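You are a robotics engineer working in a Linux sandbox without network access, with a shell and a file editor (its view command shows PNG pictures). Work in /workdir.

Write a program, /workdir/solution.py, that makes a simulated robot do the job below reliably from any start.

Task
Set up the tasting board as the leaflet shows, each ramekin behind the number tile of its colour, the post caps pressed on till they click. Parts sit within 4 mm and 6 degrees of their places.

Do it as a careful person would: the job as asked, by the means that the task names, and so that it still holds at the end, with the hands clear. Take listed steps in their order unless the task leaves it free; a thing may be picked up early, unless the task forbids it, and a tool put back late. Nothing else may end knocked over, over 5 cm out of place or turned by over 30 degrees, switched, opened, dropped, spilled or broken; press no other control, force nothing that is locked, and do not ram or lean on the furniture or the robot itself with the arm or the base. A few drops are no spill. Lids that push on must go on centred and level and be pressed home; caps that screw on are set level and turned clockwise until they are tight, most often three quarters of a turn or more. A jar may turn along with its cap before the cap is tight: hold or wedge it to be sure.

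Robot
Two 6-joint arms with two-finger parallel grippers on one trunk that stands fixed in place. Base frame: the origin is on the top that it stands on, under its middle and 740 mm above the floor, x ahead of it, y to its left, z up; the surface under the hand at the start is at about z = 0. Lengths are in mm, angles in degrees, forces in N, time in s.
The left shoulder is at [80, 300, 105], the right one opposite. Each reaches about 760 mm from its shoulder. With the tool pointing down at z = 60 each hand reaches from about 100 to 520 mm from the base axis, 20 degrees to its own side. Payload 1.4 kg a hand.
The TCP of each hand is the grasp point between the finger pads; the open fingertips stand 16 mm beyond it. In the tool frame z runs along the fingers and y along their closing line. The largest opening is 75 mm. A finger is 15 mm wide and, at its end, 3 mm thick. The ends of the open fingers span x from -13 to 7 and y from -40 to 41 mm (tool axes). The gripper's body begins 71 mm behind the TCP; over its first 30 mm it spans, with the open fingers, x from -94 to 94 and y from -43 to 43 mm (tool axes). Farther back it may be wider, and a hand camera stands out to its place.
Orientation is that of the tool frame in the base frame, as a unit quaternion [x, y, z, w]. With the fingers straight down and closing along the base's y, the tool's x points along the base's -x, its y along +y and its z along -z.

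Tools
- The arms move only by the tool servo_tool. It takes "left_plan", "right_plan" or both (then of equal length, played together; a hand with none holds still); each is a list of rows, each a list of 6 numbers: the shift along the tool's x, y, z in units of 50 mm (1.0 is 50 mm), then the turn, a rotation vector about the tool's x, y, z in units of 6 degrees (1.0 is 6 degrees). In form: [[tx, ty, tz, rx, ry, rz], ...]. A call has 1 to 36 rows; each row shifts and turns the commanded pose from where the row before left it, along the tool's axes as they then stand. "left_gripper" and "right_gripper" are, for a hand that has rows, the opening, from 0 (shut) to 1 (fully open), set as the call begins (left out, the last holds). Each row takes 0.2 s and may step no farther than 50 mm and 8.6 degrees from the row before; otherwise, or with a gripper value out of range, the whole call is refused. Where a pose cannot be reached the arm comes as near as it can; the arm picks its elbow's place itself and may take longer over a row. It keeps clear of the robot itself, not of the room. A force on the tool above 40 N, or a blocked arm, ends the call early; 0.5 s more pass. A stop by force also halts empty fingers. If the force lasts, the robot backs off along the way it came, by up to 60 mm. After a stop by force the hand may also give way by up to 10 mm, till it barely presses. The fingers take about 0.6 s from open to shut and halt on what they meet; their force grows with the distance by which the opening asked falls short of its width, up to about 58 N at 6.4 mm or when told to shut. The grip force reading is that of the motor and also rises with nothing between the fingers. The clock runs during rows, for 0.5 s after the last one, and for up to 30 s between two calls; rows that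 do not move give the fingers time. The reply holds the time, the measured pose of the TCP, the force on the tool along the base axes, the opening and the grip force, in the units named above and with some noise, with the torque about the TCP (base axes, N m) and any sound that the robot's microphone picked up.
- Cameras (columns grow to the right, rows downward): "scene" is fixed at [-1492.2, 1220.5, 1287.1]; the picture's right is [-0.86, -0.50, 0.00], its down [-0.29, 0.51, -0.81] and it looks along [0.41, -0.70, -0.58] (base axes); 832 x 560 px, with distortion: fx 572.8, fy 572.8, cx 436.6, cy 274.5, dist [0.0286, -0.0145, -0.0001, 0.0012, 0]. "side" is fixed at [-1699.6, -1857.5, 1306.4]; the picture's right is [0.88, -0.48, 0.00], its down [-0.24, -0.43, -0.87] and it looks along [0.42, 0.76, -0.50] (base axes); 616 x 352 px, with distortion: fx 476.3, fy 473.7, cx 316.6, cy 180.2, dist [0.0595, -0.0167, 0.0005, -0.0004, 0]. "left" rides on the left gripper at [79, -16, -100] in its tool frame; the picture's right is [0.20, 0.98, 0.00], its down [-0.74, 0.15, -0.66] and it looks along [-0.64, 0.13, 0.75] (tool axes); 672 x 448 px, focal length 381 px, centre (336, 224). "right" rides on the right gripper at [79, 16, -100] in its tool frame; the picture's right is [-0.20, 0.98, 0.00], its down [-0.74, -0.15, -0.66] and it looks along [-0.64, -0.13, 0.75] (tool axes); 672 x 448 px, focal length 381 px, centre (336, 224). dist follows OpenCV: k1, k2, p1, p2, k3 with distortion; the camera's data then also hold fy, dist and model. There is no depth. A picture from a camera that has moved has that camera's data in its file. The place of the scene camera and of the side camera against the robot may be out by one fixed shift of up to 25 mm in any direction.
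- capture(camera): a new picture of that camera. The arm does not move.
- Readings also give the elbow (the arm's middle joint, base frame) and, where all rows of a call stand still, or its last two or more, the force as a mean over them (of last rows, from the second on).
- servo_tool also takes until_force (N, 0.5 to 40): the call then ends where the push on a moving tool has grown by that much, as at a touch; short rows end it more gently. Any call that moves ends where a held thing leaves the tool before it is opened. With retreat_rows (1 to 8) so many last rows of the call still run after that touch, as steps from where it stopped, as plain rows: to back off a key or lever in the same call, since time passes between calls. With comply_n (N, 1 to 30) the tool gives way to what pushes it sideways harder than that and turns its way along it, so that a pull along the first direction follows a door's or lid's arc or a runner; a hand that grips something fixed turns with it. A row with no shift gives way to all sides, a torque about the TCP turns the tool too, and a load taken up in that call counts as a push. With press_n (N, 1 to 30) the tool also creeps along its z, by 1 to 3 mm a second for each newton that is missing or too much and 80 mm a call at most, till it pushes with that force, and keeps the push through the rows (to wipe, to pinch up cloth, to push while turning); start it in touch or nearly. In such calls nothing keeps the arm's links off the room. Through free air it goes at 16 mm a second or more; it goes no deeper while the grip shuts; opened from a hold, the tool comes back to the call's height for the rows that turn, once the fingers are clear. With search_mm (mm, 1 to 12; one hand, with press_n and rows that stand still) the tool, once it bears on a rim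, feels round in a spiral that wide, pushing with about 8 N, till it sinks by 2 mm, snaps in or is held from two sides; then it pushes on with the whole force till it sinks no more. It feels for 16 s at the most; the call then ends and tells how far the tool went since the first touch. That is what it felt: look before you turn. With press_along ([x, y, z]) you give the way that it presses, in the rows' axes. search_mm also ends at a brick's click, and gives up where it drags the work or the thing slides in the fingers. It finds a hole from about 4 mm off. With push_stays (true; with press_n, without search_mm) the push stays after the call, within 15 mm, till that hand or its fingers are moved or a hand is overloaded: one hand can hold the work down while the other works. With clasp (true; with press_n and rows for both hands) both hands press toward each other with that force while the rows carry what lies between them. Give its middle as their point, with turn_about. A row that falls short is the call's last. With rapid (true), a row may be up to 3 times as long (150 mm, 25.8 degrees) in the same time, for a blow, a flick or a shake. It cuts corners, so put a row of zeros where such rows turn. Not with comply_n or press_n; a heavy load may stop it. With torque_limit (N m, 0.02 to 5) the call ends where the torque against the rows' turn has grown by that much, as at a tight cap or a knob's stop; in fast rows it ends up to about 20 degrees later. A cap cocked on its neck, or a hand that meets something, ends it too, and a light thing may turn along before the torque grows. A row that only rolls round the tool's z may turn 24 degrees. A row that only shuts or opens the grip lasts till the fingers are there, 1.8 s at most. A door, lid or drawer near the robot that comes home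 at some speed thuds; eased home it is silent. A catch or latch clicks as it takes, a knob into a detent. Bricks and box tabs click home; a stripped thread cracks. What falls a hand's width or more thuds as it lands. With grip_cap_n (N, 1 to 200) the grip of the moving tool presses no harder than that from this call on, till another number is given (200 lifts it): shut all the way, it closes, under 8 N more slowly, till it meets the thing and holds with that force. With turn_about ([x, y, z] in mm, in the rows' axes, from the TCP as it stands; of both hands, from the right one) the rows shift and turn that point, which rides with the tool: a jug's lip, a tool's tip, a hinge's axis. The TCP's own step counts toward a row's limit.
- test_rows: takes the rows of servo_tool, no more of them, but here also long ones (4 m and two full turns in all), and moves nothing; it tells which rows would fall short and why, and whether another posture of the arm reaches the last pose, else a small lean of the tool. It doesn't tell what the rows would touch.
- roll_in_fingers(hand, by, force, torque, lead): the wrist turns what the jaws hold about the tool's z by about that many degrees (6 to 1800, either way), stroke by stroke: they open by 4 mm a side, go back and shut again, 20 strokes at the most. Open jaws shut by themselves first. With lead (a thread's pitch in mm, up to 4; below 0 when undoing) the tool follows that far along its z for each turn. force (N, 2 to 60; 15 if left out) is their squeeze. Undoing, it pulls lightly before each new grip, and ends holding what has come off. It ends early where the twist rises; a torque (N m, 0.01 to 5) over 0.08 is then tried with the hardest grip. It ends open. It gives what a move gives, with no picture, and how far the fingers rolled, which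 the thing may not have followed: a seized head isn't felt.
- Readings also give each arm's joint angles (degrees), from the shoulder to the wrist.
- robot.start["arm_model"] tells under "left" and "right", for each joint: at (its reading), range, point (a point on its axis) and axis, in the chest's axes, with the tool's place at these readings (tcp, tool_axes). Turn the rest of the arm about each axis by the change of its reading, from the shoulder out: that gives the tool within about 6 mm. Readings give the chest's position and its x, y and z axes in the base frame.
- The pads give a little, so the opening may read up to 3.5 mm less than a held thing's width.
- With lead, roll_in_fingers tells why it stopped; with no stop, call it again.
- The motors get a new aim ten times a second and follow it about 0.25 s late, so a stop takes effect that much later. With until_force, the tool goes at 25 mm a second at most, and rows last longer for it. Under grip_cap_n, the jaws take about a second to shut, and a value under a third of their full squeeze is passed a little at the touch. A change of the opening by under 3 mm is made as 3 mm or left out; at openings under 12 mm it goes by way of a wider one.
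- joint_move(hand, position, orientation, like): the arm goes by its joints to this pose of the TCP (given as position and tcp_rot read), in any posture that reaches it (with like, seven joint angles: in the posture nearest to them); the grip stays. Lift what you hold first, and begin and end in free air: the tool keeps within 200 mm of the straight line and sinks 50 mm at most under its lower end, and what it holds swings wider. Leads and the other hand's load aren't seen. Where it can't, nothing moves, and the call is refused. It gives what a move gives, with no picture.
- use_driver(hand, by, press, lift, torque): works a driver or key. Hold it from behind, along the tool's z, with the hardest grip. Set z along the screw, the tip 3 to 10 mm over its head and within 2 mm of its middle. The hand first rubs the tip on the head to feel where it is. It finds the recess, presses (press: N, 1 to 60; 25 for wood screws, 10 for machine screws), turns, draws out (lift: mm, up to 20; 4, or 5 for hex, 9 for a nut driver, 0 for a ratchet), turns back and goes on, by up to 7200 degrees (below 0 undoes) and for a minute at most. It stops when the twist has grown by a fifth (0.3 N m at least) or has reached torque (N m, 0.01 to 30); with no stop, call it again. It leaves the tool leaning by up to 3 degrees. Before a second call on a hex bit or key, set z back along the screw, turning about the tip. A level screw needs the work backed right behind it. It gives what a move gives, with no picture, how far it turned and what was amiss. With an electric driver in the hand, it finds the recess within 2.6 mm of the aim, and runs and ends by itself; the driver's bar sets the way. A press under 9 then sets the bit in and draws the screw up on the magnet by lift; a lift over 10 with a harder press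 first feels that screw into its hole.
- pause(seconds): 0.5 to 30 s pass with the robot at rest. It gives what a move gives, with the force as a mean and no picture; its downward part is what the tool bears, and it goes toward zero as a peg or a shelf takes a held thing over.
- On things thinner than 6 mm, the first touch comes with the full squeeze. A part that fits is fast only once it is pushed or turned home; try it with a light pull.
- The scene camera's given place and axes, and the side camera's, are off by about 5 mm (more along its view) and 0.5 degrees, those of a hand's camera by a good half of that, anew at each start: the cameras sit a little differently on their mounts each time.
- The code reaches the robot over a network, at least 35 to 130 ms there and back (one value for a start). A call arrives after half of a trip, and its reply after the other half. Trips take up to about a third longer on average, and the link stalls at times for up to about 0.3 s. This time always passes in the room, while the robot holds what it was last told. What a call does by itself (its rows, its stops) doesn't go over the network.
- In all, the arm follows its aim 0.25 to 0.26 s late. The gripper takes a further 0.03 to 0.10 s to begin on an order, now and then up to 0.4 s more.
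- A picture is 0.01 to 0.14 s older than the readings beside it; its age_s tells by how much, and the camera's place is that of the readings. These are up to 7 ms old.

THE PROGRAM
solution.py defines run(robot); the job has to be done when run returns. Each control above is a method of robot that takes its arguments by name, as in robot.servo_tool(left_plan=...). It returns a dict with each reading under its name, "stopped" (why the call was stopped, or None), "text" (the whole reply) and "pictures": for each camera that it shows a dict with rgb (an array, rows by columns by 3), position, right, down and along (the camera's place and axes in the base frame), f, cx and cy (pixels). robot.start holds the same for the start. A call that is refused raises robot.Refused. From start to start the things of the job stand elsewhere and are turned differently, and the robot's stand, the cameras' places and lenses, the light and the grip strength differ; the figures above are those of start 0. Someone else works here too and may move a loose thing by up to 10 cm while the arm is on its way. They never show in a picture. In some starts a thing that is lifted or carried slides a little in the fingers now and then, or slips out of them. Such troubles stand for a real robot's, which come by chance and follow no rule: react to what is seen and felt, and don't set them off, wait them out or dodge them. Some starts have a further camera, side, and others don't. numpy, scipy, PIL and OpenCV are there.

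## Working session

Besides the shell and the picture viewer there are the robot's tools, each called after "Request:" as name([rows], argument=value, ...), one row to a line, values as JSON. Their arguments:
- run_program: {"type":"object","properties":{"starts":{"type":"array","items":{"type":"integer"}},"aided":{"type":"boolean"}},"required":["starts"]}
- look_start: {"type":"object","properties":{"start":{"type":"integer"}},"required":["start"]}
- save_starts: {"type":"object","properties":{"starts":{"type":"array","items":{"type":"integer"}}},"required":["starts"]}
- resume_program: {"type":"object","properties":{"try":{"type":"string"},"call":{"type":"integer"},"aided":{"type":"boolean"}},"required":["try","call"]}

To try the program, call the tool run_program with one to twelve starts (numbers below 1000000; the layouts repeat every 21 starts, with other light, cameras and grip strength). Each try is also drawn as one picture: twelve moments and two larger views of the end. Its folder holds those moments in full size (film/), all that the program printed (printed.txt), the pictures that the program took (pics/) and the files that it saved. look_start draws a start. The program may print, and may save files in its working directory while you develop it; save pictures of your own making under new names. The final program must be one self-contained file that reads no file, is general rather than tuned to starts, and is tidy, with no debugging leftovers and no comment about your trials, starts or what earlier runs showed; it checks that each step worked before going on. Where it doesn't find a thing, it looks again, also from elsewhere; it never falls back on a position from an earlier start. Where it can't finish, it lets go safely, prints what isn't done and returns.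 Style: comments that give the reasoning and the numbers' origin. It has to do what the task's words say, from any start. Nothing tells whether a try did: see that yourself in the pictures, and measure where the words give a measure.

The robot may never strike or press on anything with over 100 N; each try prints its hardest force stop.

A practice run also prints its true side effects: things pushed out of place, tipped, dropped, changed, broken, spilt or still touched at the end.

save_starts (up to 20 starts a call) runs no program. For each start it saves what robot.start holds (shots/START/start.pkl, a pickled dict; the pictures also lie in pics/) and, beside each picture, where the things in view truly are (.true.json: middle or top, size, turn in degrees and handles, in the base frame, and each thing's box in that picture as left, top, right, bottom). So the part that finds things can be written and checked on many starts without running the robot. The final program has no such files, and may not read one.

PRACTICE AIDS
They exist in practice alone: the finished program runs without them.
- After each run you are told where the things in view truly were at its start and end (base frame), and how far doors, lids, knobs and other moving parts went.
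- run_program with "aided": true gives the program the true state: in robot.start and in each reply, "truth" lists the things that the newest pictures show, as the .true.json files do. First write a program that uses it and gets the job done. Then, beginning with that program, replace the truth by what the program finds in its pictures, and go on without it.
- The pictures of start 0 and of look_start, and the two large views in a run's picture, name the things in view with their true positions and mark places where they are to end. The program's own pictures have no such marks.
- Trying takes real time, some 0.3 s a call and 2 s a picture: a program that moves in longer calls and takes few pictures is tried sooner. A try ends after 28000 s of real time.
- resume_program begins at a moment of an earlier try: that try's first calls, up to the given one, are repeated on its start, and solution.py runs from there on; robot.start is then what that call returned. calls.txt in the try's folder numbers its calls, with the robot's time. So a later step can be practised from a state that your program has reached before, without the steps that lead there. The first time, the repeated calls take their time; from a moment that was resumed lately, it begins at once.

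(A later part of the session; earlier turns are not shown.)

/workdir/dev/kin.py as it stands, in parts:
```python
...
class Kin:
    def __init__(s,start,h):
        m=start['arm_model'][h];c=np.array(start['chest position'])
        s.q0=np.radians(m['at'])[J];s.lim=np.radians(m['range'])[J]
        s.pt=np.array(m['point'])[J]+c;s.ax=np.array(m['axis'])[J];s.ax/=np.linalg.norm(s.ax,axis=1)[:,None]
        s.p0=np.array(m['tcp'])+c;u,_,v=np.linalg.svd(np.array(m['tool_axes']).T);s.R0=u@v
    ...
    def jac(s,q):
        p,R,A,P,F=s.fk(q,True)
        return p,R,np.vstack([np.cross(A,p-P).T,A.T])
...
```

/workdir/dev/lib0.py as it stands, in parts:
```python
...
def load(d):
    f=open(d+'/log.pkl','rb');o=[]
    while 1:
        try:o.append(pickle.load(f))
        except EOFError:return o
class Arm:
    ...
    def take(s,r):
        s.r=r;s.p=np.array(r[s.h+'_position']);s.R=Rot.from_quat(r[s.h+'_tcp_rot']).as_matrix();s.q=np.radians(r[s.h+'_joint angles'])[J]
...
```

```bash
cd /workdir; grep -v -E '^(left_|chest|right_elbow|right_finger|right_gripper)' runs/006_start0/printed.txt | cut -c1-330
```

```text
right 0.8 cmd [ 401.  -292.7  146.9] err [ 4.6  1.1 -2.7] [ 0.1 -1.9  0.1] dq [ 0.2 -1.1  1.8 -2.8 -0.   0.1] [-6.5, -0.7, -2.6] None
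right 2.8 cmd [ 330. -290.  150.] err [-6.7  1.  -0.1] [0.5 2.5 0.7] dq [-0.3  0.8 -1.   2.8 -0.9 -0.6] [3.4, -2.3, 3.6] None
right 4.6 cmd [ 340. -290.   60.] err [-3.8  0.5  7.2] [ 0.4 -0.3  0.5] dq [-0.  -1.5 -0.1  1.3 -0.4 -0.4] [0.1, -0.7, 2.7] None
right 6.0 cmd [ 340. -290.   30.] err [-1.4  0.8  6.6] [ 0.3 -0.3  0.5] dq [-0.  -1.1 -0.4  1.2 -0.4 -0.4] [0.7, 0.5, 3.1] None
   mean [-0.14, 0.76, 2.9] [0.06, 0.11, 0.04]
right 7.2 cmd [ 340. -290.   26.] err [0.4 1.2 7.6] [ 0.4 -0.4  0.5] dq [ 0.1 -1.  -0.8  1.2 -0.4 -0.4] [0.5, 0.1, 3.6] None
   mean [-0.29, 0.34, 3.4] [0.08, 0.11, 0.03]
right 8.5 cmd [ 340. -290.   22.] err [0.2 0.7 6.9] [ 0.4 -0.6  0.5] dq [ 0.1 -1.1 -0.5  0.9 -0.4 -0.4] [1.0, 1.0, 4.2] None
   mean [-0.36, 0.0, 3.43] [0.01, 0.11, 0.04]
right 9.7 cmd [ 340. -290.   18.] err [-0.1  1.1  6.5] [ 0.3 -0.4  0.5] dq [ 0.1 -1.  -0.4  1.  -0.4 -0.3] [-0.1, 0.8, 3.0] None
   mean [-0.11, 0.23, 3.31] [0.05, 0.15, 0.02]
right 10.9 cmd [ 340. -290.   14.] err [0.2 0.9 7.8] [ 0.3 -0.4  0.5] dq [ 0.1 -1.1 -0.6  1.3 -0.4 -0.3] [0.7, 0.3, 3.1] None
   mean [0.13, 0.18, 3.28] [0.06, 0.15, 0.04]
right 12.1 cmd [ 340. -290.   10.] err [0.3 1.  7.7] [ 0.4 -0.4  0.5] dq [ 0.1 -1.1 -0.5  1.3 -0.4 -0.3] [-0.8, -0.8, 3.8] None
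   mean [0.02, 0.17, 3.32] [0.01, 0.12, 0.02]
right 13.4 cmd [ 340. -290.    6.] err [ 0.3  1.1 11.3] [ 0.4 -0.4  0.5] dq [ 0.1 -1.5 -1.1  2.1 -0.4 -0.3] [-0.2, 1.5, 7.0] None
   mean [-0.2, 0.74, 6.9] [-0.09, 0.21, 0.07]
right 14.6 cmd [ 340. -290.    2.] err [ 0.2  1.3 15. ] [ 0.4 -0.4  0.5] dq [ 0.1 -2.  -1.6  3.  -0.4 -0.3] [0.0, -0.1, 9.9] None
   mean [0.25, 0.06, 9.72] [0.01, 0.23, 0.06]
right 15.8 cmd [ 340. -290.   -2.] err [ 0.3  1.5 18.6] [ 0.4 -0.4  0.5] dq [ 0.1 -2.3 -2.   3.8 -0.4 -0.3] [0.1, 1.3, 14.0] None
   mean [-0.36, -0.32, 13.6] [0.06, 0.31, 0.06]
right 17.0 cmd [ 340. -290.   -6.] err [ 0.5  1.3 22.2] [ 0.4 -0.4  0.5] dq [ 0.1 -2.8 -2.5  4.7 -0.4 -0.3] [0.5, 0.0, 17.7] None
   mean [0.43, 0.4, 17.14] [-0.09, 0.38, 0.07]
right 18.2 cmd [ 340. -290.  -10.] err [ 0.5  1.4 25.9] [ 0.4 -0.4  0.5] dq [ 0.2 -3.3 -2.9  5.6 -0.4 -0.3] [-0.5, 0.0, 20.4] None
   mean [-0.35, -0.14, 19.76] [0.11, 0.39, 0.05]
right 19.5 cmd [ 340. -290.  -14.] err [ 0.5  1.6 29.6] [ 0.4 -0.4  0.5] dq [ 0.2 -3.6 -3.4  6.5 -0.4 -0.3] [0.1, 0.7, 23.8] None
   mean [-0.58, 0.62, 23.63] [-0.05, 0.51, 0.05]
right 20.7 cmd [ 340. -290.  -18.] err [ 0.3  1.4 33.2] [ 0.4 -0.6  0.5] dq [ 0.2 -4.3 -3.6  7.3 -0.4 -0.3] [-0.1, 0.1, 26.7] None
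   mean [-0.54, 0.13, 26.49] [0.01, 0.52, 0.03]
right 21.9 cmd [ 340. -290.  -22.] err [-0.6  1.4 36.3] [ 0.4 -0.3  0.5] dq [ 0.2 -4.7 -3.9  8.1 -0.4 -0.3] [-2.2, 0.2, 29.3] None
   mean [-1.95, 0.01, 29.14] [0.04, 0.49, 0.06]
right 23.1 cmd [ 340. -280.  -22.] err [-1.2 -5.3 36.2] [-0.6 -0.3  0.7] dq [-0.7 -4.8 -3.7  8.1  0.4 -1.3] [-1.8, -2.7, 29.9] None
right 24.4 cmd [ 340. -270.  -22.] err [ -0.4 -13.6  36.7] [-2.8 -0.7  0.6] dq [-0.9 -4.9 -3.6  8.   2.6 -1.9] [-2.4, -4.9, 28.6] None
right 25.6 cmd [ 340. -260.  -22.] err [  0.4 -22.1  36.8] [-4.9 -0.9  0.5] dq [-1.3 -5.  -3.5  8.   4.6 -2.6] [-2.7, -6.3, 26.8] None
right 27.2 cmd [ 340. -290.  -22.] err [-1.1  2.  36.1] [-0.3 -0.6 -0.5] dq [ 0.6 -4.9 -3.7  8.   0.6  0.9] [-1.2, 2.2, 29.1] None
right 28.4 cmd [ 340. -310.  -22.] err [ 0.1 17.7 36.9] [ 4.  -0.8 -0.8] dq [ 1.1 -4.9 -3.7  7.8 -3.7  2.5] [-1.3, 3.3, 27.1] None
right 29.6 cmd [ 340. -290.  -22.] err [ 0.2  2.3 37. ] [ 1.6 -0.8  0. ] dq [-0.5 -5.  -3.8  7.8 -1.6 -0.2] [-3.8, -2.9, 27.8] None
right 31.6 cmd [ 340. -290.   60.] err [ 0.4 -0.6 -8.9] [ 0.9  0.9 -0.1] dq [-0.6  1.4  0.5 -1.  -1.  -0.4] [1.3, -0.3, -3.5] None
right 33.6 cmd [ 340. -290.   60.] err [-1.6 -0.1 -1.6] [0.7 1.6 0.2] dq [-0.6  1.  -0.9  1.4 -1.1 -0.3] [4.7, -1.8, 1.4] None
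right 35.1 cmd [ 340. -290.   30.] err [-0.6 -0.1  5.6] [0.7 0.1 0.2] dq [-0.6 -0.7 -0.9  1.8 -1.1 -0.3] [-0.7, -1.3, 3.6] None
   mean [-0.79, -0.77, 3.34] [0.09, 0.13, 0.03]
right 36.3 cmd [ 340. -290.   26.] err [-0.1 -0.1  7.2] [ 0.7 -0.1  0.4] dq [-0.6 -1.  -1.   1.9 -1.1 -0.3] [-0.6, -0.1, 3.8] None
   mean [-0.61, -0.35, 3.93] [0.05, 0.17, 0.02]
right 37.5 cmd [ 340. -290.   22.] err [0.9 0.3 7.1] [ 0.7 -0.2  0.4] dq [-0.5 -0.9 -1.1  1.8 -1.  -0.2] [-1.2, -1.0, 3.8] None
   mean [-0.59, -1.2, 4.05] [0.08, 0.17, 0.03]
right 38.8 cmd [ 340. -290.   18.] err [-0.6  0.4  6.4] [0.6 0.1 0.3] dq [-0.5 -1.  -1.   2.1 -1.  -0.2] [-0.9, -1.9, 4.3] None
   mean [-0.63, -0.92, 4.54] [0.09, 0.11, 0.05]
right 40.0 cmd [ 340. -290.   14.] err [-0.7  0.6 10.1] [0.6 0.1 0.3] dq [-0.5 -1.6 -1.5  3.2 -1.  -0.2] [-3.5, -1.0, 11.0] None
   mean [-3.0, -1.68, 10.47] [0.09, 0.24, 0.05]
right 41.2 cmd [ 340. -290.   10.] err [-0.8  0.2 13.6] [0.6 0.1 0.3] dq [-0.5 -2.1 -2.   4.3 -1.  -0.2] [-4.9, -1.5, 15.7] None
   mean [-5.69, -1.37, 16.12] [0.08, 0.34, 0.05]
right 42.4 cmd [ 340. -290.    6.] err [-0.8  0.3 17.4] [0.6 0.1 0.3] dq [-0.4 -2.7 -2.6  5.4 -1.  -0.2] [-7.8, -1.5, 20.9] None
   mean [-7.15, -2.19, 20.81] [0.12, 0.43, 0.08]
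right 43.6 cmd [ 340. -290.    2.] err [-1.7  0.7 18.8] [0.6 0.2 0.3] dq [-0.4 -3.3 -2.7  6.1 -1.  -0.2] [-10.4, -3.1, 25.5] None
   mean [-9.71, -2.19, 25.12] [0.1, 0.51, 0.04]
right 44.9 cmd [ 340. -290.   -2.] err [-1.9  0.7 22.2] [0.6 0.2 0.3] dq [-0.4 -3.9 -3.1  7.2 -1.  -0.1] [-12.4, -3.2, 29.7] None
   mean [-12.23, -2.43, 29.26] [0.06, 0.54, 0.08]
right 46.1 cmd [ 340. -280.   -2.] err [-2.  -6.8 22.5] [-1.7 -0.   0.3] dq [-0.5 -4.1 -2.9  7.1  0.9 -1.6] [-13.9, -4.4, 28.9] None
right 47.3 cmd [ 340. -270.   -2.] err [ -1.8 -14.9  22.9] [-3.9 -0.4 -0.7] dq [-0.7 -4.3 -2.7  6.9  3.2 -2.2] [-12.5, -5.1, 25.1] None
right 48.5 cmd [ 340. -260.   -2.] err [ -1.8 -22.8  22.9] [-6.1 -0.7 -1.7] dq [-0.8 -4.4 -2.3  6.7  5.5 -2.8] [-13.9, -6.8, 25.9] None
right 50.0 cmd [ 340. -290.   -2.] err [-1.9  0.2 22.4] [-0.5 -0.1 -1. ] dq [ 0.7 -4.  -3.   7.   1.3  1.1] [-13.7, 2.4, 28.5] None
right 51.2 cmd [ 340. -310.   -2.] err [-1.9 15.8 21.9] [ 3.9 -0.1  0.7] dq [ 1.  -4.1 -2.7  6.6 -3.   2.5] [-12.3, 3.3, 26.2] None
right 52.4 cmd [ 340. -290.   -2.] err [-1.9  0.7 22.1] [ 0.7 -0.2  0.9] dq [-0.6 -4.2 -2.7  6.7 -1.4 -0.9] [-16.6, -3.0, 30.0] None
right 54.1 cmd [ 340. -290.   60.] err [-2.1  2.  -7.1] [0.2 0.4 0.8] dq [ 0.2  0.4  1.2 -1.2 -0.6 -0.3] [0.3, -0.4, -4.4] None
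right 56.1 cmd [ 340. -290.   90.] err [-0.5  0.4  0. ] [-0.1 -1.1  0.6] dq [ 0.2 -1.2  1.2 -1.2  0.1 -0.4] [-5.0, 0.2, -3.9] None
right 57.5 cmd [ 340. -290.   40.] err [0.1 0.8 4.8] [-0.1 -0.2  0.6] dq [ 0.3 -0.5 -0.5  0.9  0.1 -0.4] [0.4, 0.4, 4.0] None
until t: 59.9
right_position: [338.8, -288.9, 19.7]
right_tcp_rot: [-0.005, 0.991, 0.0, 0.132]
right_ft_force: [1.1, 0.7, 2.2]
right_ft_torque: [0.05, 0.16, 0.04]
right_joint angles: [2.4, 2.0, 0.0, 126.5, 36.2, 90.6, 1.7]
right joints allow a turn about the tool's z of: [120.0, -130.0]
stopped in row 9 (right hand): the force on the tool changed by as much as was asked; the commanded pose now lies on the row's line, as far along as the tool got
still t: 61.1
right_position: [338.8, -288.9, 19.8]
right_tcp_rot: [-0.005, 0.991, 0.0, 0.132]
right_ft_force: [-1.3, -0.2, 2.3]
right_mean force: [-1.09, 0.84, 2.82]
right_ft_torque: [-0.09, -0.05, 0.03]
right_joint angles: [2.4, 2.0, 0.0, 126.5, 36.2, 90.6, 1.7]
right joints allow a turn about the tool's z of: [120.0, -130.0]
right 62.7 cmd [ 340. -290.   90.] err [  1.6   0.  -11. ] [-0.1  0.7  0.5] dq [ 0.1  1.4  1.2 -1.8 -0.  -0.4] [-0.6, 1.1, -4.5] None
right 64.2 cmd [ 340. -290.   40.] err [ 0.6 -0.5  2.4] [-0.  -0.1  0.3] dq [-0.  -0.  -0.5  0.7 -0.  -0.3] [-1.4, 1.4, 2.6] None
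press t: 68.8
right_position: [341.4, -290.5, 18.3]
right_tcp_rot: [-0.002, 0.991, -0.001, 0.131]
right_ft_force: [-0.5, 0.7, 12.7]
right_mean force: [-0.48, 1.01, 9.91]
right_ft_torque: [-0.05, 0.2, 0.03]
right_joint angles: [2.0, 2.9, 0.0, 125.9, 36.2, 90.5, 1.7]
right joints allow a turn about the tool's z of: [120.0, -130.0]
still t: 70.0
right_position: [341.4, -290.5, 18.3]
right_tcp_rot: [-0.002, 0.991, -0.001, 0.131]
right_ft_force: [-0.3, 0.9, 13.1]
right_mean force: [-0.48, 0.66, 12.91]
right_ft_torque: [-0.08, 0.29, 0.04]
right_joint angles: [2.0, 2.9, 0.0, 125.9, 36.2, 90.5, 1.7]
right joints allow a turn about the tool's z of: [120.0, -130.0]
right 71.6 cmd [ 340. -290.   90.] err [  2.   -0.9 -20. ] [-0.1  0.6  0.2] dq [-0.1  1.8  2.9 -4.1 -0.  -0.4] [0.4, 0.0, -2.9] None
right 73.0 cmd [ 340. -290.   40.] err [ 0.1 -0.3 -7.4] [0.  0.1 0. ] dq [-0.   0.7  1.2 -1.7  0.1  0. ] [0.0, 0.3, 2.9] None
search t: 91.3
right_position: [340.4, -289.6, 18.1]
right_tcp_rot: [0.006, 0.992, -0.003, 0.124]
right_ft_force: [-2.3, -1.2, 11.9]
right_mean force: [-2.34, -0.06, 10.66]
right_ft_torque: [0.06, 0.18, 0.08]
right_joint angles: [2.3, 3.3, 0.0, 125.4, 37.0, 91.0, 2.8]
right joints allow a turn about the tool's z of: [120.0, -130.0]
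the right tool went since the first touch: [0.3, 0.1, -0.1]
still t: 92.5
right_position: [340.4, -289.6, 18.1]
right_tcp_rot: [0.006, 0.992, -0.003, 0.124]
right_ft_force: [-3.1, -0.4, 11.6]
right_mean force: [-3.21, -0.83, 11.54]
right_ft_torque: [0.08, 0.04, 0.04]
right_joint angles: [2.3, 3.3, 0.0, 125.4, 37.0, 91.0, 2.8]
right joints allow a turn about the tool's z of: [120.0, -130.0]
right 94.2 cmd [ 340. -290.   90.] err [  4.8  -0.8 -22.8] [-0.3 -0.1 -0.7] dq [-0.   1.9  3.5 -5.5  0.4  0.6] [-0.4, 1.9, -3.9] None
right 95.6 cmd [ 340. -290.   40.] err [ 4.2 -1.4 -7.2] [-0.3 -0.8 -0.7] dq [-0.1  0.7  1.1 -2.5  0.4  0.5] [0.4, 0.7, 2.7] None
jm t: 96.5
right_position: [350.0, -290.6, 84.5]
right_tcp_rot: [0.004, 0.989, -0.002, 0.148]
right_ft_force: [0.4, 0.3, -2.9]
right_ft_torque: [0.0, -0.18, 0.0]
right_joint angles: [2.0, -1.5, 0.0, 114.7, 49.8, 90.9, 2.4]
right 97.7 cmd [ 340. -290.   90.] err [ 1.8 -1.1 -6.1] [-0.3 -0.1 -0.6] dq [-0.   0.5  0.9 -1.5  0.4  0.4] [0.9, -0.7, -2.3] None
right 99.2 cmd [ 340. -290.   40.] err [-1.5 -1.6  5.6] [-0.3 -0.3 -0.7] dq [-0.1 -1.  -0.2  1.1  0.4  0.5] [0.3, 0.7, 3.2] None
right 100.7 cmd [ 340. -290.   90.] err [ -0.6  -1.7 -10.7] [-0.3  0.6 -0.6] dq [-0.1  0.7  1.7 -1.9  0.4  0.4] [1.0, 0.5, -4.2] None
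right 102.1 cmd [ 340. -290.   40.] err [-1.6 -1.2  6.8] [-0.3 -0.2 -0.7] dq [-0.  -1.  -0.5  1.5  0.5  0.5] [1.2, 0.0, 3.5] None
{'at': [0.55, 25.71, 0.0, 73.7, 80.85, 88.88, 0.95], 'range': [[-148.0, 173.0], [-88.0, 118.0], [0.0, 0.0], [2.0, 175.0], [-88.0, 88.0], [2.0, 178.0], [-118.0, 118.0]], 'point': [[60.0, -300.0, -40.9], [80.0, -299.8, 0.0], [80.0, -299.8, 0.0], [194.5, -298.7, 237.9], [446.0, -296.3, 257.0], [485.2, -295.9, 182.8], [445.5, -295.6
{'position': array([ 236.3, -272.2,  122.8]), 'right': array([0.2081, 0.9769, 0.0496]), 'down': array([ 0.5394, -0.1569,  0.8273]), 'along': array([ 0.8159, -0.1454, -0.5596]), 'f': 381.0, 'cx': 336.0, 'cy': 224.0, 'age_s': 0.041}
['stopped', 'text', 'taken', 'truth', 'pictures'] ['stopped', 'text', 't', 'left_position', 'left_tcp_rot', 'left_ft_force', 'left_mean force', 'left_ft_torque', 'left_gripper_width', 'left_finger_force', 'left_joint angles', 'left_elbow', 'right_position', 'right_tcp_rot', 'right_ft_force', 'right_mean force', 'right_ft_torque'
```

```bash
cd /workdir/dev; cat > stiff.py <<'E'
from lib0 import *
log=load('../runs/006_start0');k=Kin(log[0][2],'right');D=[];T=[];last=None
for n,kw,r in log:
    if n=='servo_tool':
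        last=r
        if r['stopped']: break
    if n=='note' and kw=='cmd' and 'right_mean force' in last:
        p,R,Jm=k.jac(r['q']);Jm[:3]/=1000
        D.append(r['q']-r['qc']);T.append(Jm.T@np.r_[last['right_mean force'],last['right_ft_torque']]); fe=p-last['right_position']
D=np.array(D);T=np.array(T);print(fe)
for j in range(6):
    a=np.polyfit(D[:,j],T[:,j],1);print(j,a.round(2),np.std(T[:,j]-np.polyval(a,D[:,j])).round(3))
np.set_printoptions(linewidth=200,suppress=True)
print(np.c_[np.degrees(D).round(1),T.round(2)][::2])
E
python3 stiff.py
```

```text
[-0.09930852  0.0857138  -0.32025873]
0 [ 5.499e+01 -2.000e-02] 0.222
1 [81.11  0.23] 0.734
2 [8.249e+01 6.000e-02] 0.342
3 [ 5.95 -0.06] 0.384
4 [12.75  0.12] 0.236
5 [1.149e+01 1.000e-02] 0.048
[[-0.   -1.5  -0.1   1.3  -0.4  -0.4   0.15 -0.67 -0.68  0.05 -0.08  0.  ]
 [ 0.1  -1.   -0.8   1.2  -0.4  -0.4   0.13 -0.76 -0.6   0.17 -0.15  0.  ]
 [ 0.1  -1.   -0.4   1.   -0.4  -0.3   0.09 -0.7  -0.59  0.17 -0.1   0.  ]
 [ 0.1  -1.1  -0.5   1.3  -0.4  -0.3   0.07 -0.75 -0.65  0.11 -0.05 -0.01]
 [ 0.1  -2.   -1.6   3.   -0.4  -0.3   0.07 -2.33 -2.09  0.16 -0.05 -0.05]
 [ 0.1  -2.8  -2.5   4.7  -0.4  -0.3   0.18 -4.13 -3.71  0.26 -0.03 -0.06]
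 [ 0.2  -3.6  -3.4   6.5  -0.4  -0.3   0.23 -5.6  -4.7   0.63 -0.12 -0.02]
 [ 0.2  -4.7  -3.9   8.1  -0.4  -0.3   0.09 -6.89 -5.46  0.96 -0.13 -0.04]
 [-0.9  -4.9  -3.6   8.    2.6  -1.9  -1.09 -7.02 -5.44  1.01  0.78 -0.43]
 [ 0.6  -4.9  -3.7   8.    0.6   0.9   0.41 -6.86 -5.75  0.72 -0.28  0.17]
 [-0.5  -5.   -3.8   7.8  -1.6  -0.2  -0.56 -6.68 -5.08  1.08  0.07 -0.1 ]
 [-0.6   1.   -0.9   1.4  -1.1  -0.3  -0.29 -0.59 -1.89 -1.07  0.09 -0.05]
 [-0.6  -1.   -1.    1.9  -1.1  -0.3  -0.07 -0.81 -0.93 -0.1  -0.    0.  ]
 [-0.5  -1.   -1.    2.1  -1.   -0.2  -0.2  -1.02 -1.15 -0.21  0.04 -0.03]
 [-0.5  -2.1  -2.    4.3  -1.   -0.2  -0.27 -3.37 -2.98 -0.02  0.09 -0.04]
 [-0.4  -3.3  -2.7   6.1  -1.   -0.2  -0.47 -5.17 -4.33  0.13  0.18 -0.05]
 [-0.5  -4.1  -2.9   7.1   0.9  -1.6  -0.69 -5.99 -4.51  0.54  0.56 -0.34]
 [-0.8  -4.4  -2.3   6.7   5.5  -2.8  -1.46 -4.92 -2.69  1.24  1.47 -0.65]
 [ 1.   -4.1  -2.7   6.6  -3.    2.5   1.01 -5.25 -3.83  0.57 -0.94  0.48]
 [ 0.2   0.4   1.2  -1.2  -0.6  -0.3  -0.35  0.8   0.95  0.05  0.2  -0.15]
 [ 0.3  -0.5  -0.5   0.9   0.1  -0.4   0.21 -0.49 -0.47  0.11 -0.13  0.01]]
```

```bash
mkdir -p /workdir/src; cd /workdir/src; cat > a_geom.py <<'E'
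import cv2
import numpy as np
from scipy.spatial.transform import Rotation

DEG = np.pi / 180
HANDS = ("left", "right")


# ---------------------------------------------------------------- poses and the arm's geometry

def turn(axis, angle):
    """Rotation matrices about the coordinate axis 0, 1 or 2, for one angle or an array of them."""
    angle = np.asarray(angle, float)
    i, j = (axis + 1) % 3, (axis + 2) % 3
    R = np.zeros(angle.shape + (3, 3))
    R[..., axis, axis] = 1
    R[..., i, i] = R[..., j, j] = np.cos(angle)
    R[..., j, i] = np.sin(angle)
    R[..., i, j] = -R[..., j, i]
    return R


def pose(p=(0, 0, 0), R=np.eye(3)):
    p = np.asarray(p, float)
    T = np.zeros(np.broadcast_shapes(p.shape[:-1], R.shape[:-2]) + (4, 4))
    T[..., :3, :3], T[..., :3, 3], T[..., 3, 3] = R, p, 1
    return T


def flat(x, y, z=0.0, yaw=0.0):
    return pose([x, y, z], turn(2, yaw))


def inv(T):
    R = np.swapaxes(T[..., :3, :3], -1, -2)
    return pose(-(R @ T[..., :3, 3:])[..., 0], R)


def apply(T, points):
    return np.asarray(points, float) @ T[:3, :3].T + T[:3, 3]


def shifted(T, by):
    T = np.array(T)
    T[..., :3, 3] += by
    return T


def rotvec(R):
    return Rotation.from_matrix(R).as_rotvec()


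def twist(x):
    """The small motion (shift, rotation vector) as a pose."""
    return pose(x[:3], Rotation.from_rotvec(x[3:]).as_matrix())


def adjoint(T):
    """Carries a small motion from the frame T to the frame that T is given in."""
    A = np.zeros((6, 6))
    A[:3, :3] = A[3:, 3:] = T[:3, :3]
    A[:3, 3:] = np.cross(T[:3, 3], T[:3, :3].T).T
    return A


def unit(v):
    v = np.asarray(v, float)
    return v / np.maximum(np.linalg.norm(v, axis=-1, keepdims=True), 1e-9)


def heading(T):
    return np.arctan2(T[1, 0], T[0, 0])


def pointing(yaw, pitch, roll=0.0):
    """Tool axes: fingers down, then tipped forward by pitch and swung to the bearing yaw."""
    return turn(2, yaw) @ turn(1, np.pi - np.asarray(pitch)) @ turn(2, roll)


class Chain:
    """One arm: a vertical axis, three parallel pitch axes, then wrist yaw and roll, which meet."""

    USED = [0, 1, 3, 4, 5, 6]  # the third of the seven readings is a dummy

    def __init__(self, start, hand):
        model = start["arm_model"][hand]
        chest = np.array(start["chest position"])
        at = np.radians(model["at"])[self.USED]
        point = np.array(model["point"])[self.USED] + chest
        self.limits = np.radians(model["range"])[self.USED]
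        self.base = point[0] * [1, 1, 0]
        point = (point - self.base) @ turn(2, at[0])
        self.shoulder = point[1] * [1, 0, 1]
        upper, fore = point[2] - point[1], point[3] - point[2]
        link = turn(1, at[1:4].sum())[:, 2]
        self.lengths = np.array([np.linalg.norm(upper), np.linalg.norm(fore), (point[4] - point[3]) @ link])
        self.bend = np.arctan2(fore[0], fore[2]) - at[1] - at[2]
        self.tip = np.zeros(3)
        wrist = self.fk(at)
        self.tip = apply(inv(wrist), np.array(model["tcp"]) + chest)

    def joints(self, q):
        """Shoulder, elbow, wrist pitch axis and wrist centre."""
        angle = np.cumsum(q[..., 1:4], -1) + [0, self.bend, 0]
        links = np.stack([np.sin(angle), 0 * angle, np.cos(angle)], -1) * self.lengths[:, None]
        links = np.concatenate([0 * links[..., :1, :], links], -2)
        return self.base + (self.shoulder + np.cumsum(links, -2)) @ turn(2, -q[..., 0])

    def fk(self, q):
        R = (turn(2, q[..., 0]) @ turn(1, q[..., 1:4].sum(-1))
             @ turn(0, q[..., 4] - np.pi / 2) @ turn(2, q[..., 5]))
        return pose(self.joints(q)[..., 3, :] + R @ self.tip, R)

    def ik(self, T):
        """Joint angles with the elbow up; NaN beyond the arm's length."""
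        R = T[..., :3, :3]
        w = T[..., :3, 3] - R @ self.tip - self.base
        swing = np.arctan2(w[..., 1], w[..., 0])
        M = turn(2, -swing) @ R
        pitch = np.arctan2(M[..., 0, 2], M[..., 2, 2]) % (2 * np.pi)
        a, b, c = self.lengths
        r = np.hypot(w[..., 0], w[..., 1]) - c * np.sin(pitch) - self.shoulder[0]
        z = w[..., 2] - c * np.cos(pitch) - self.shoulder[2]
        cos = (r * r + z * z - a * a - b * b) / (2 * a * b)
        elbow = np.arccos(np.where(np.abs(cos) < 1, cos, np.nan))
        lean = np.arctan2(r, z) - np.arctan2(b * np.sin(elbow), a + b * np.cos(elbow))
        return np.stack([swing, lean, elbow - self.bend, pitch - lean - elbow + self.bend,
                         np.pi / 2 - np.arcsin(np.clip(M[..., 1, 2], -1, 1)),
                         np.arctan2(M[..., 1, 0], M[..., 1, 1])], -1)

    def screws(self, q):
        """The motion about the base's origin that one radian of each joint gives (6 x 6)."""
        swing = turn(2, q[0])
        link = swing @ turn(1, q[1:4].sum())
        axes = np.array([[0, 0, 1], swing[:, 1], swing[:, 1], swing[:, 1], link[:, 0],
                         link @ turn(0, q[4] - np.pi / 2)[:, 2]])
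        points = np.vstack([self.base, self.joints(q)[[0, 1, 2, 3, 3]]])
        return np.vstack([np.cross(points, axes).T, axes.T])

    def jacobian(self, q, point):
        """How a point that rides with the hand moves with each joint (3 x 6)."""
        S = self.screws(q)
        return S[:3] + np.cross(S[3:].T, point).T

    def room(self, q):
        """Degrees left to the nearest joint limit; negative where the pose is out of reach."""
        gap = np.minimum(q - self.limits[:, 0], self.limits[:, 1] - q).min(-1) / DEG
        return np.nan_to_num(gap, nan=-90)

    def weight(self, q):
        """Rough gravity torque on each joint in N m, from point masses of 1.3 to 0.4 kg."""
        j = self.joints(q)
        centres = [(j[0] + j[1]) / 2, (j[1] + j[2]) / 2, (j[2] + j[3]) / 2, j[3],
                   apply(self.fk(q), [-44, 0, -100])]
        return -sum(self.jacobian(q, c)[2] * (np.arange(6) <= i + 1) * kg * 9.81e-3
                    for i, (c, kg) in enumerate(zip(centres, (1.3, 1.0, 0.45, 0.4, 0.7))))
E
cd /workdir; cat > dev/t1.py <<'E'
import sys;sys.path.insert(0,'/workdir/src')
from a_geom import *
from lib0 import load
log=load('../runs/005_start0');st=log[0][2]
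C={h:Chain(st,h) for h in HANDS}
for h in HANDS:
    c=C[h];print(c.base,c.shoulder,c.lengths,c.bend/DEG,c.tip)
    E=[]
    for n,k,r in log:
        if n=='servo_tool':
            T=pose(r[h+'_position'],Rotation.from_quat(r[h+'_tcp_rot']).as_matrix());q=c.ik(T)
            E.append(np.r_[np.degrees(q)-np.array(r[h+'_joint angles'])[c.USED],np.abs(c.fk(q)-T).max()])
    print(np.mean(E,0).round(2),np.std(E,0).round(2))
    q=c.ik(T);d=np.array([1,2,3,-1,2,1])*1e-5
    print((c.fk(q+d)[:3,3]-T[:3,3])*1e5,c.jacobian(q,T[:3,3])@d*1e5,c.weight(q))
c=C['left']
for p,y,pi in (((300,200,200),-30,20),((290,330,200),10,20),((230,130,170),-75,0),((200,300,170),0,-5),((250,380,180),35,10),((300,120,190),-5,15),((400,292,165),0,0),((380,292,170),0,5)):
    q=c.ik(pose(p,pointing(y*DEG,pi*DEG)));print(p,np.degrees(q).round(),c.room(q).round())
E
cd dev; python3 t1.py
```

```text
[ 59.9 300.1   0. ] [ 19.99474699  -0.         104.9       ] [264.05993638 252.20184377  73.97362368] -13.762141095750282 [ 43.85805965 -16.22148878 166.0292563 ]
[-22.81  -0.11   0.14  -0.04  -0.16  -3.76   0.  ] [29.47  0.92  0.94  0.22 21.11 25.05  0.  ]
[-332.05325009  286.35457974 -902.18382037] [-332.03831137  286.34192949 -902.20221111] [-0.          5.45459778  4.86956344 -0.1878886  -0.1458959  -0.02339666]
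[  59.9 -299.9    0. ] [ 20.00099837   0.         104.9       ] [264.0224801  252.23564379  74.02134346] -13.752756264207052 [4.40127333e+01 4.88778765e-02 1.66212398e+02]
[-0.03  0.03 -0.06  0.03 -0.   -0.02  0.  ] [0.05 0.04 0.07 0.07 0.05 0.05 0.  ]
[  -19.39330688   -51.09128944 -1308.43632354] [  -19.36109832   -51.08341831 -1308.44224654] [-0.00000000e+00  2.60959949e+00  5.48270654e+00  6.73266553e-01
 -1.24117927e-02 -1.58685980e-04]
(300, 200, 200) [-18.  -8.  95.  74.  94.  11.] 14.0
(290, 330, 200) [ 12. -15. 100.  75.  91.   1.] 13.0
(230, 130, 170) [-47.   4.  90.  86.  90.  28.] 2.0
(200, 300, 170) [  5. -14. 108.  91.  90.   5.] -3.0
(250, 380, 180) [ 28. -13. 103.  81.  89.  -7.] 7.0
(300, 120, 190) [-34.   2.  86.  78.  83. -28.] 10.0
(400, 292, 165) [ 1. 27. 62. 91. 90.  1.] -3.0
(380, 292, 170) [ 1. 17. 74. 84. 90.  1.] 4.0
```

```bash
cd /workdir/dev; python3 -c "
from lib0 import *
st=load('../runs/005_start0')[0][2]
print(st['arm_model']['left']);print(st['left_joint angles'],st['left_position'])
import pickle
for s in (4,9):
  st=pickle.load(open(f'../shots/{s}/start.pkl','rb'))
  for h in ('left','right'):print(st['arm_model'][h],st[h+'_joint angles'],st[h+'_position'])
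"
```

```text
{'at': [0.71, 24.91, 0.0, 76.67, 78.75, 88.95, 1.16], 'range': [[-148.0, 173.0], [-88.0, 118.0], [0.0, 0.0], [2.0, 175.0], [-88.0, 88.0], [2.0, 178.0], [-118.0, 118.0]], 'point': [[60.0, 300.0, -40.9], [80.0, 299.7, 0.0], [80.0, 299.7, 0.0], [191.2, 298.3, 239.5], [443.2, 295.2, 249.1], [482.3, 294.7, 174.9], [442.6, 294.6, 139.8]], 'axis': [[0.0, 0.0, -1.0], [0.0124, 0.9999, 0.0], [0.0, 0.0, 0.0], [0.0124, 0.9999, 0.0], [0.0124, 0.9999, 0.0], [0.9999, -0.0124, -0.0057], [0.0059, 0.0182, 0.9998]], 'slides': [False, False, False, False, False, False, False], 'tcp': [397.8, 291.9, 9.1], 'tool_axes': [[-1.0, -0.0077, 0.0061], [-0.0078, 0.9998, -0.0182], [-0.0059, -0.0182, -0.9998]]}
[0.7, 24.9, 0.0, 76.7, 78.7, 89.0, 1.2] [397.8, 292.0, 114.3]
{'at': [-62.38, 22.71, 0.0, 81.12, 76.64, 90.21, -61.38], 'range': [[-148.0, 173.0], [-88.0, 118.0], [0.0, 0.0], [2.0, 175.0], [-88.0, 88.0], [2.0, 178.0], [-118.0, 118.0]], 'point': [[60.0, 300.0, -40.9], [69.3, 317.7, 0.0], [69.3, 317.7, 0.0], [116.5, 408.0, 243.6], [233.5, 631.5, 243.3], [251.5, 666.0, 168.9], [232.9, 630.8, 134.0]], 'axis': [[0.0, 0.0, -1.0], [-0.886, 0.4636, 0.0], [0.0, 0.0, 0.0], [-0.886, 0.4636, 0.0], [-0.886, 0.4636, 0.0], [0.4636, 0.886, -0.0082], [0.0071, 0.0056, 1.0]], 'slides': [False, False, False, False, False, False, False], 'tcp': [188.0, 629.3, 3.3], 'tool_axes': [[-0.9998, -0.0175, 0.0072], [-0.0175, 0.9998, -0.0055], [-0.0071, -0.0056, -1.0]]} [-62.4, 22.7, 0.0, 81.1, 76.6, 90.2, -61.4] [187.9, 629.3, 108.2]
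{'at': [0.53, 25.56, 0.0, 73.88, 81.01, 88.83, 0.89], 'range': [[-148.0, 173.0], [-88.0, 118.0], [0.0, 0.0], [2.0, 175.0], [-88.0, 88.0], [2.0, 178.0], [-118.0, 118.0]], 'point': [[60.0, -300.0, -40.9], [80.0, -299.8, 0.0], [80.0, -299.8, 0.0], [193.9, -298.7, 238.2], [445.4, -296.4, 257.2], [484.3, -296.1, 182.9], [444.5, -295.7, 147.9]], 'axis': [[0.0, 0.0, 1.0], [-0.0093, 1.0, 0.0], [0.0, 0.0, 0.0], [-0.0093, 1.0, 0.0], [-0.0093, 1.0, 0.0], [-0.9999, -0.0093, 0.0078], [-0.008, 0.0204, -0.9998]], 'slides': [False, False, False, False, False, False, False], 'tcp': [399.5, -292.8, 17.3], 'tool_axes': [[-1.0, 0.0061, 0.0081], [0.0063, 0.9998, 0.0204], [-0.008, 0.0204, -0.9998]]} [0.5, 25.6, 0.0, 73.9, 81.0, 88.8, 0.9] [399.5, -292.5, 122.3]
{'at': [0.6, 24.88, 0.0, 76.69, 78.46, 88.96, 0.9], 'range': [[-148.0, 173.0], [-88.0, 118.0], [0.0, 0.0], [2.0, 175.0], [-88.0, 88.0], [2.0, 178.0], [-118.0, 118.0]], 'point': [[60.0, 300.0, -40.9], [80.0, 299.8, 0.0], [80.0, 299.8, 0.0], [191.0, 298.6, 239.5], [443.1, 295.9, 249.2], [482.6, 295.6, 175.2], [443.0, 295.3, 139.9]], 'axis': [[0.0, 0.0, -1.0], [0.0105, 0.9999, 0.0], [0.0, 0.0, 0.0], [0.0105, 0.9999, 0.0], [0.0105, 0.9999, 0.0], [0.9999, -0.0105, -0.0005], [0.0007, 0.0181, 0.9998]], 'slides': [False, False, False, False, False, False, False], 'tcp': [398.9, 292.7, 9.0], 'tool_axes': [[-1.0, -0.0052, 0.0008], [-0.0052, 0.9998, -0.0181], [-0.0007, -0.0181, -0.9998]]} [0.6, 24.9, 0.0, 76.7, 78.5, 89.0, 0.9] [398.7, 292.6, 114.0]
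{'at': [-28.06, 7.84, 0.0, 97.77, 76.36, 89.74, -27.08], 'range': [[-148.0, 173.0], [-88.0, 118.0], [0.0, 0.0], [2.0, 175.0], [-88.0, 88.0], [2.0, 178.0], [-118.0, 118.0]], 'point': [[60.0, -300.0, -40.9], [77.7, -309.4, 0.0], [77.7, -309.4, 0.0], [109.4, -326.3, 261.6], [331.9, -444.9, 253.4], [364.5, -462.3, 178.1], [328.7, -443.0, 144.2]], 'axis': [[0.0, 0.0, 1.0], [0.4704, 0.8824, 0.0], [0.0, 0.0, 0.0], [0.4704, 0.8824, 0.0], [0.4704, 0.8824, 0.0], [-0.8819, 0.4701, 0.0344], [-0.0282, 0.0203, -0.9994]], 'slides': [False, False, False, False, False, False, False], 'tcp': [281.0, -439.6, 14.5], 'tool_axes': [[-0.9995, 0.0169, 0.0286], [0.0174, 0.9997, 0.0198], [-0.0282, 0.0203, -0.9994]]} [-28.1, 7.8, 0.0, 97.8, 76.4, 89.7, -27.1] [281.0, -439.7, 119.5]
```

```bash
cd /workdir/src; python3 - <<'E'
s=open('a_geom.py').read()
s=s.replace('''        self.limits = np.radians(model["range"])[self.USED]
''','''        if model["axis"][0][2] < 0:  # this arm counts swing, wrist yaw and roll the other way round
            at = at * [-1, 1, 1, 1, -1, -1] + [0, 0, 0, 0, np.pi, 0]
        self.limits = np.radians(model["range"])[self.USED].clip(-120 * DEG, None)
''')
open('a_geom.py','w').write(s)
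E
cat > b_arm.py <<'E'
from a_geom import *


# ---------------------------------------------------------------- driving a soft arm

class Arm:
    """Drives one arm in joint space through servo_tool's rows and makes up for joint friction.

    A joint only follows once its command leads it by a certain angle. That lead is learnt for
    either direction after every free move and added to the next commands."""

    STIFFNESS = np.array([80, 80, 80, 10, 10, 10.0])  # N m per radian, from force against sag

    def __init__(self, robot, hand):
        self.robot, self.hand = robot, hand
        self.chain = Chain(robot.start, hand)
        self.read(robot.start)
        self.aim = self.q.copy()
        self.learnt = np.zeros((2, 6))
        self.aim_lost = False

    def read(self, reply):
        R = Rotation.from_quat(reply[self.hand + "_tcp_rot"]).as_matrix()
        self.q = self.chain.ik(pose(reply[self.hand + "_position"], R))
        self.width = reply[self.hand + "_gripper_width"]

    def lead(self, q, way):
        """How far the command must lead each joint to move it down (-1) or up (+1)."""
        friction = np.array([0.5, 1.0, 1.0, 1.2, 0.6, 0.5]) * DEG
        return way * friction + self.learnt[(way > 0).astype(int), np.arange(6)]

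    def send(self, aims, **more):
        """Plays commanded joint angles, one row each. Returns the last reply."""
        text = ""
        for first in range(0, len(aims), 36):
            batch = np.vstack([self.aim, aims[first:first + 36]])
            T = self.chain.fk(batch)
            step = inv(T[:-1]) @ T[1:]
            rows = np.hstack([step[:, :3, 3] / 50, rotvec(step[:, :3, :3]) / DEG / 6])
            reply = self.robot.servo_tool(**{self.hand + "_plan": rows.tolist()}, **more)
            self.read(reply)
            self.aim = batch[-1]
            text += reply["text"]
            if reply["stopped"]:
                self.aim, self.aim_lost = self.q.copy(), True
                break
        self.heard = text
        return reply

    def rows(self, aims, mm, deg):
        """Splits the way through the commanded joint angles into rows of at most mm and deg."""
        out, last = [], self.aim
        for aim in aims:
            step = inv(self.chain.fk(last)) @ self.chain.fk(aim)
            size = max(np.linalg.norm(step[:3, 3]) / mm, np.linalg.norm(rotvec(step[:3, :3])) / DEG / deg,
                       np.abs(aim - last).max() / DEG / deg)
            out += list(np.linspace(last, aim, int(size) + 2)[1:])
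            last = aim
        return np.array(out + [last])

    def follow(self, path, learn=True, **more):
        """Moves the joint readings through path; a joint that is not to move keeps its command."""
        start, at, lead = self.q.copy(), self.q.copy(), self.aim - self.q
        aims, ways, since = [], np.zeros(6), self.q.copy()
        for q in path:
            moving = np.abs(q - at) > 0.01 * DEG
            way = np.where(moving, np.sign(q - at), ways)
            since = np.where(way != ways, at, since)
            lead = np.where(moving, self.lead(q, way), lead)
            if not aims:  # take up most of the slack first, so that all joints set off together
                aims.append(self.aim + 0.8 * (at + lead - self.aim))
            aims.append(q + lead)
            at, ways = q, way
        lost = self.aim_lost
        reply = self.send(self.rows(aims, 32, 7), **more)
        if learn and not reply["stopped"]:
            moved = (self.q - since) * ways > np.where(np.abs(at - start) < 3 * DEG, 0.12, 1.0) * DEG
            surprise = np.where(moved, self.aim - self.q - self.lead(self.q, ways), 0)
            if lost:  # after a stop the command is unknown, and this move shows where it lies
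                self.aim, self.aim_lost = self.aim - surprise, moved[1:4].sum() < 2
            else:
                self.learnt[(ways > 0).astype(int), np.arange(6)] += surprise
        return reply

    def grip(self, mm, force=200):
        """Sets the opening, and waits the second that the fingers may take."""
        return self.send(np.tile(self.aim, (5, 1)), grip_cap_n=force,
                         **{self.hand + "_gripper": float(np.clip(mm / 75, 0, 1))})
E
cd ../dev; python3 t1.py | head -4
cat > logw.py <<'E'
import pickle,numpy as np
class Log:
    def __init__(s,robot):
        s.r=robot;s.start=robot.start;s.Refused=robot.Refused;s.f=open('log.pkl','wb');s.n=0;pickle.dump(('start',{},robot.start),s.f)
    def __getattr__(s,n):
        def call(**k):
            r=getattr(s.r,n)(**k);s.n+=1;pickle.dump((n,k,r),s.f);s.f.flush();return r
        return call
    def note(s,k,v): pickle.dump(('note',k,v),s.f);s.f.flush()
def load(d):
    f=open(d+'/log.pkl','rb');o=[]
    while 1:
        try:o.append(pickle.load(f))
        except EOFError:return o
E
cd ..; cat > solution.py <<'E'
import sys; sys.path[:0]=['/workdir/dev','/workdir/src']
from b_arm import *
from logw import Log
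def run(robot):
    robot=Log(robot)
    A={h:Arm(robot,h) for h in HANDS}
    def go(a,T,cart=False,**k):
        q=a.chain.ik(T)
        if cart:
            T0=a.chain.fk(a.q);n=4
            path=[a.chain.ik(pose(T0[:3,3]+(T[:3,3]-T0[:3,3])*(i+1)/n,T0[:3,:3]@Rotation.from_rotvec(rotvec(T0[:3,:3].T@T[:3,:3])*(i+1)/n).as_matrix())) for i in range(n)]
        else: path=np.linspace(a.q,q,int(np.abs(q-a.q).max()/DEG/5)+2)[1:]
        q0=a.q.copy()
        r=a.follow(path,**k)
        robot.note('mv',dict(h=a.hand,q0=q0,prev=path[-2] if len(path)>1 else q0,want=q,q=a.q.copy(),aim=a.aim.copy()))
        print(a.hand,(a.chain.fk(a.q)[:3,3]-T[:3,3]).round(1),((a.q-q)/DEG).round(1),((a.aim-a.q)/DEG).round(1),r['stopped'])
    for h in HANDS:
        a=A[h];T=a.chain.fk(a.q)
        d=unit((T[:3,3]-a.chain.base)*[1,1,0]);y=np.arctan2(d[1],d[0])
        T1=pose([*T[:2,3],165],turn(2,y)@turn(1,-8*DEG)@turn(2,-y)@T[:3,:3]);go(a,T1,True)
        go(a,pose(a.chain.base+[240,0,195],pointing(0,15*DEG)))
        a.grip(3)
    for h,s in (('left',1),('right',-1)):
        a=A[h]
        for p,y,pi in (((300,200,200),-35,22),((300,120,190),-5,15),((230,130,170),-75,5),((200,260,170),-15,2),((250,380,180),30,12),((290,310,200),0,22)):
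            go(a,pose([p[0],s*p[1],p[2]],pointing(s*y*DEG,pi*DEG)))
            robot.capture(camera=h)
E
```

```text
[ 59.9 300.1   0. ] [ 20.0021819  -0.        104.9      ] [264.05993638 252.20184377  73.97355231] -13.761476517892664 [4.39928040e+01 2.47884397e-02 1.66322134e+02]
[-2.648e+01  2.000e-02 -4.000e-02  0.000e+00 -2.240e+00 -6.420e+00
  0.000e+00] [28.95  0.05  0.07  0.08 21.14 25.13  0.  ]
[-312.6441436   306.53616097 -919.31930693] [-312.62920036  306.52238524 -919.33718641] [-0.00000000e+00  5.67074323e+00  4.82018524e+00 -2.39088619e-01
```

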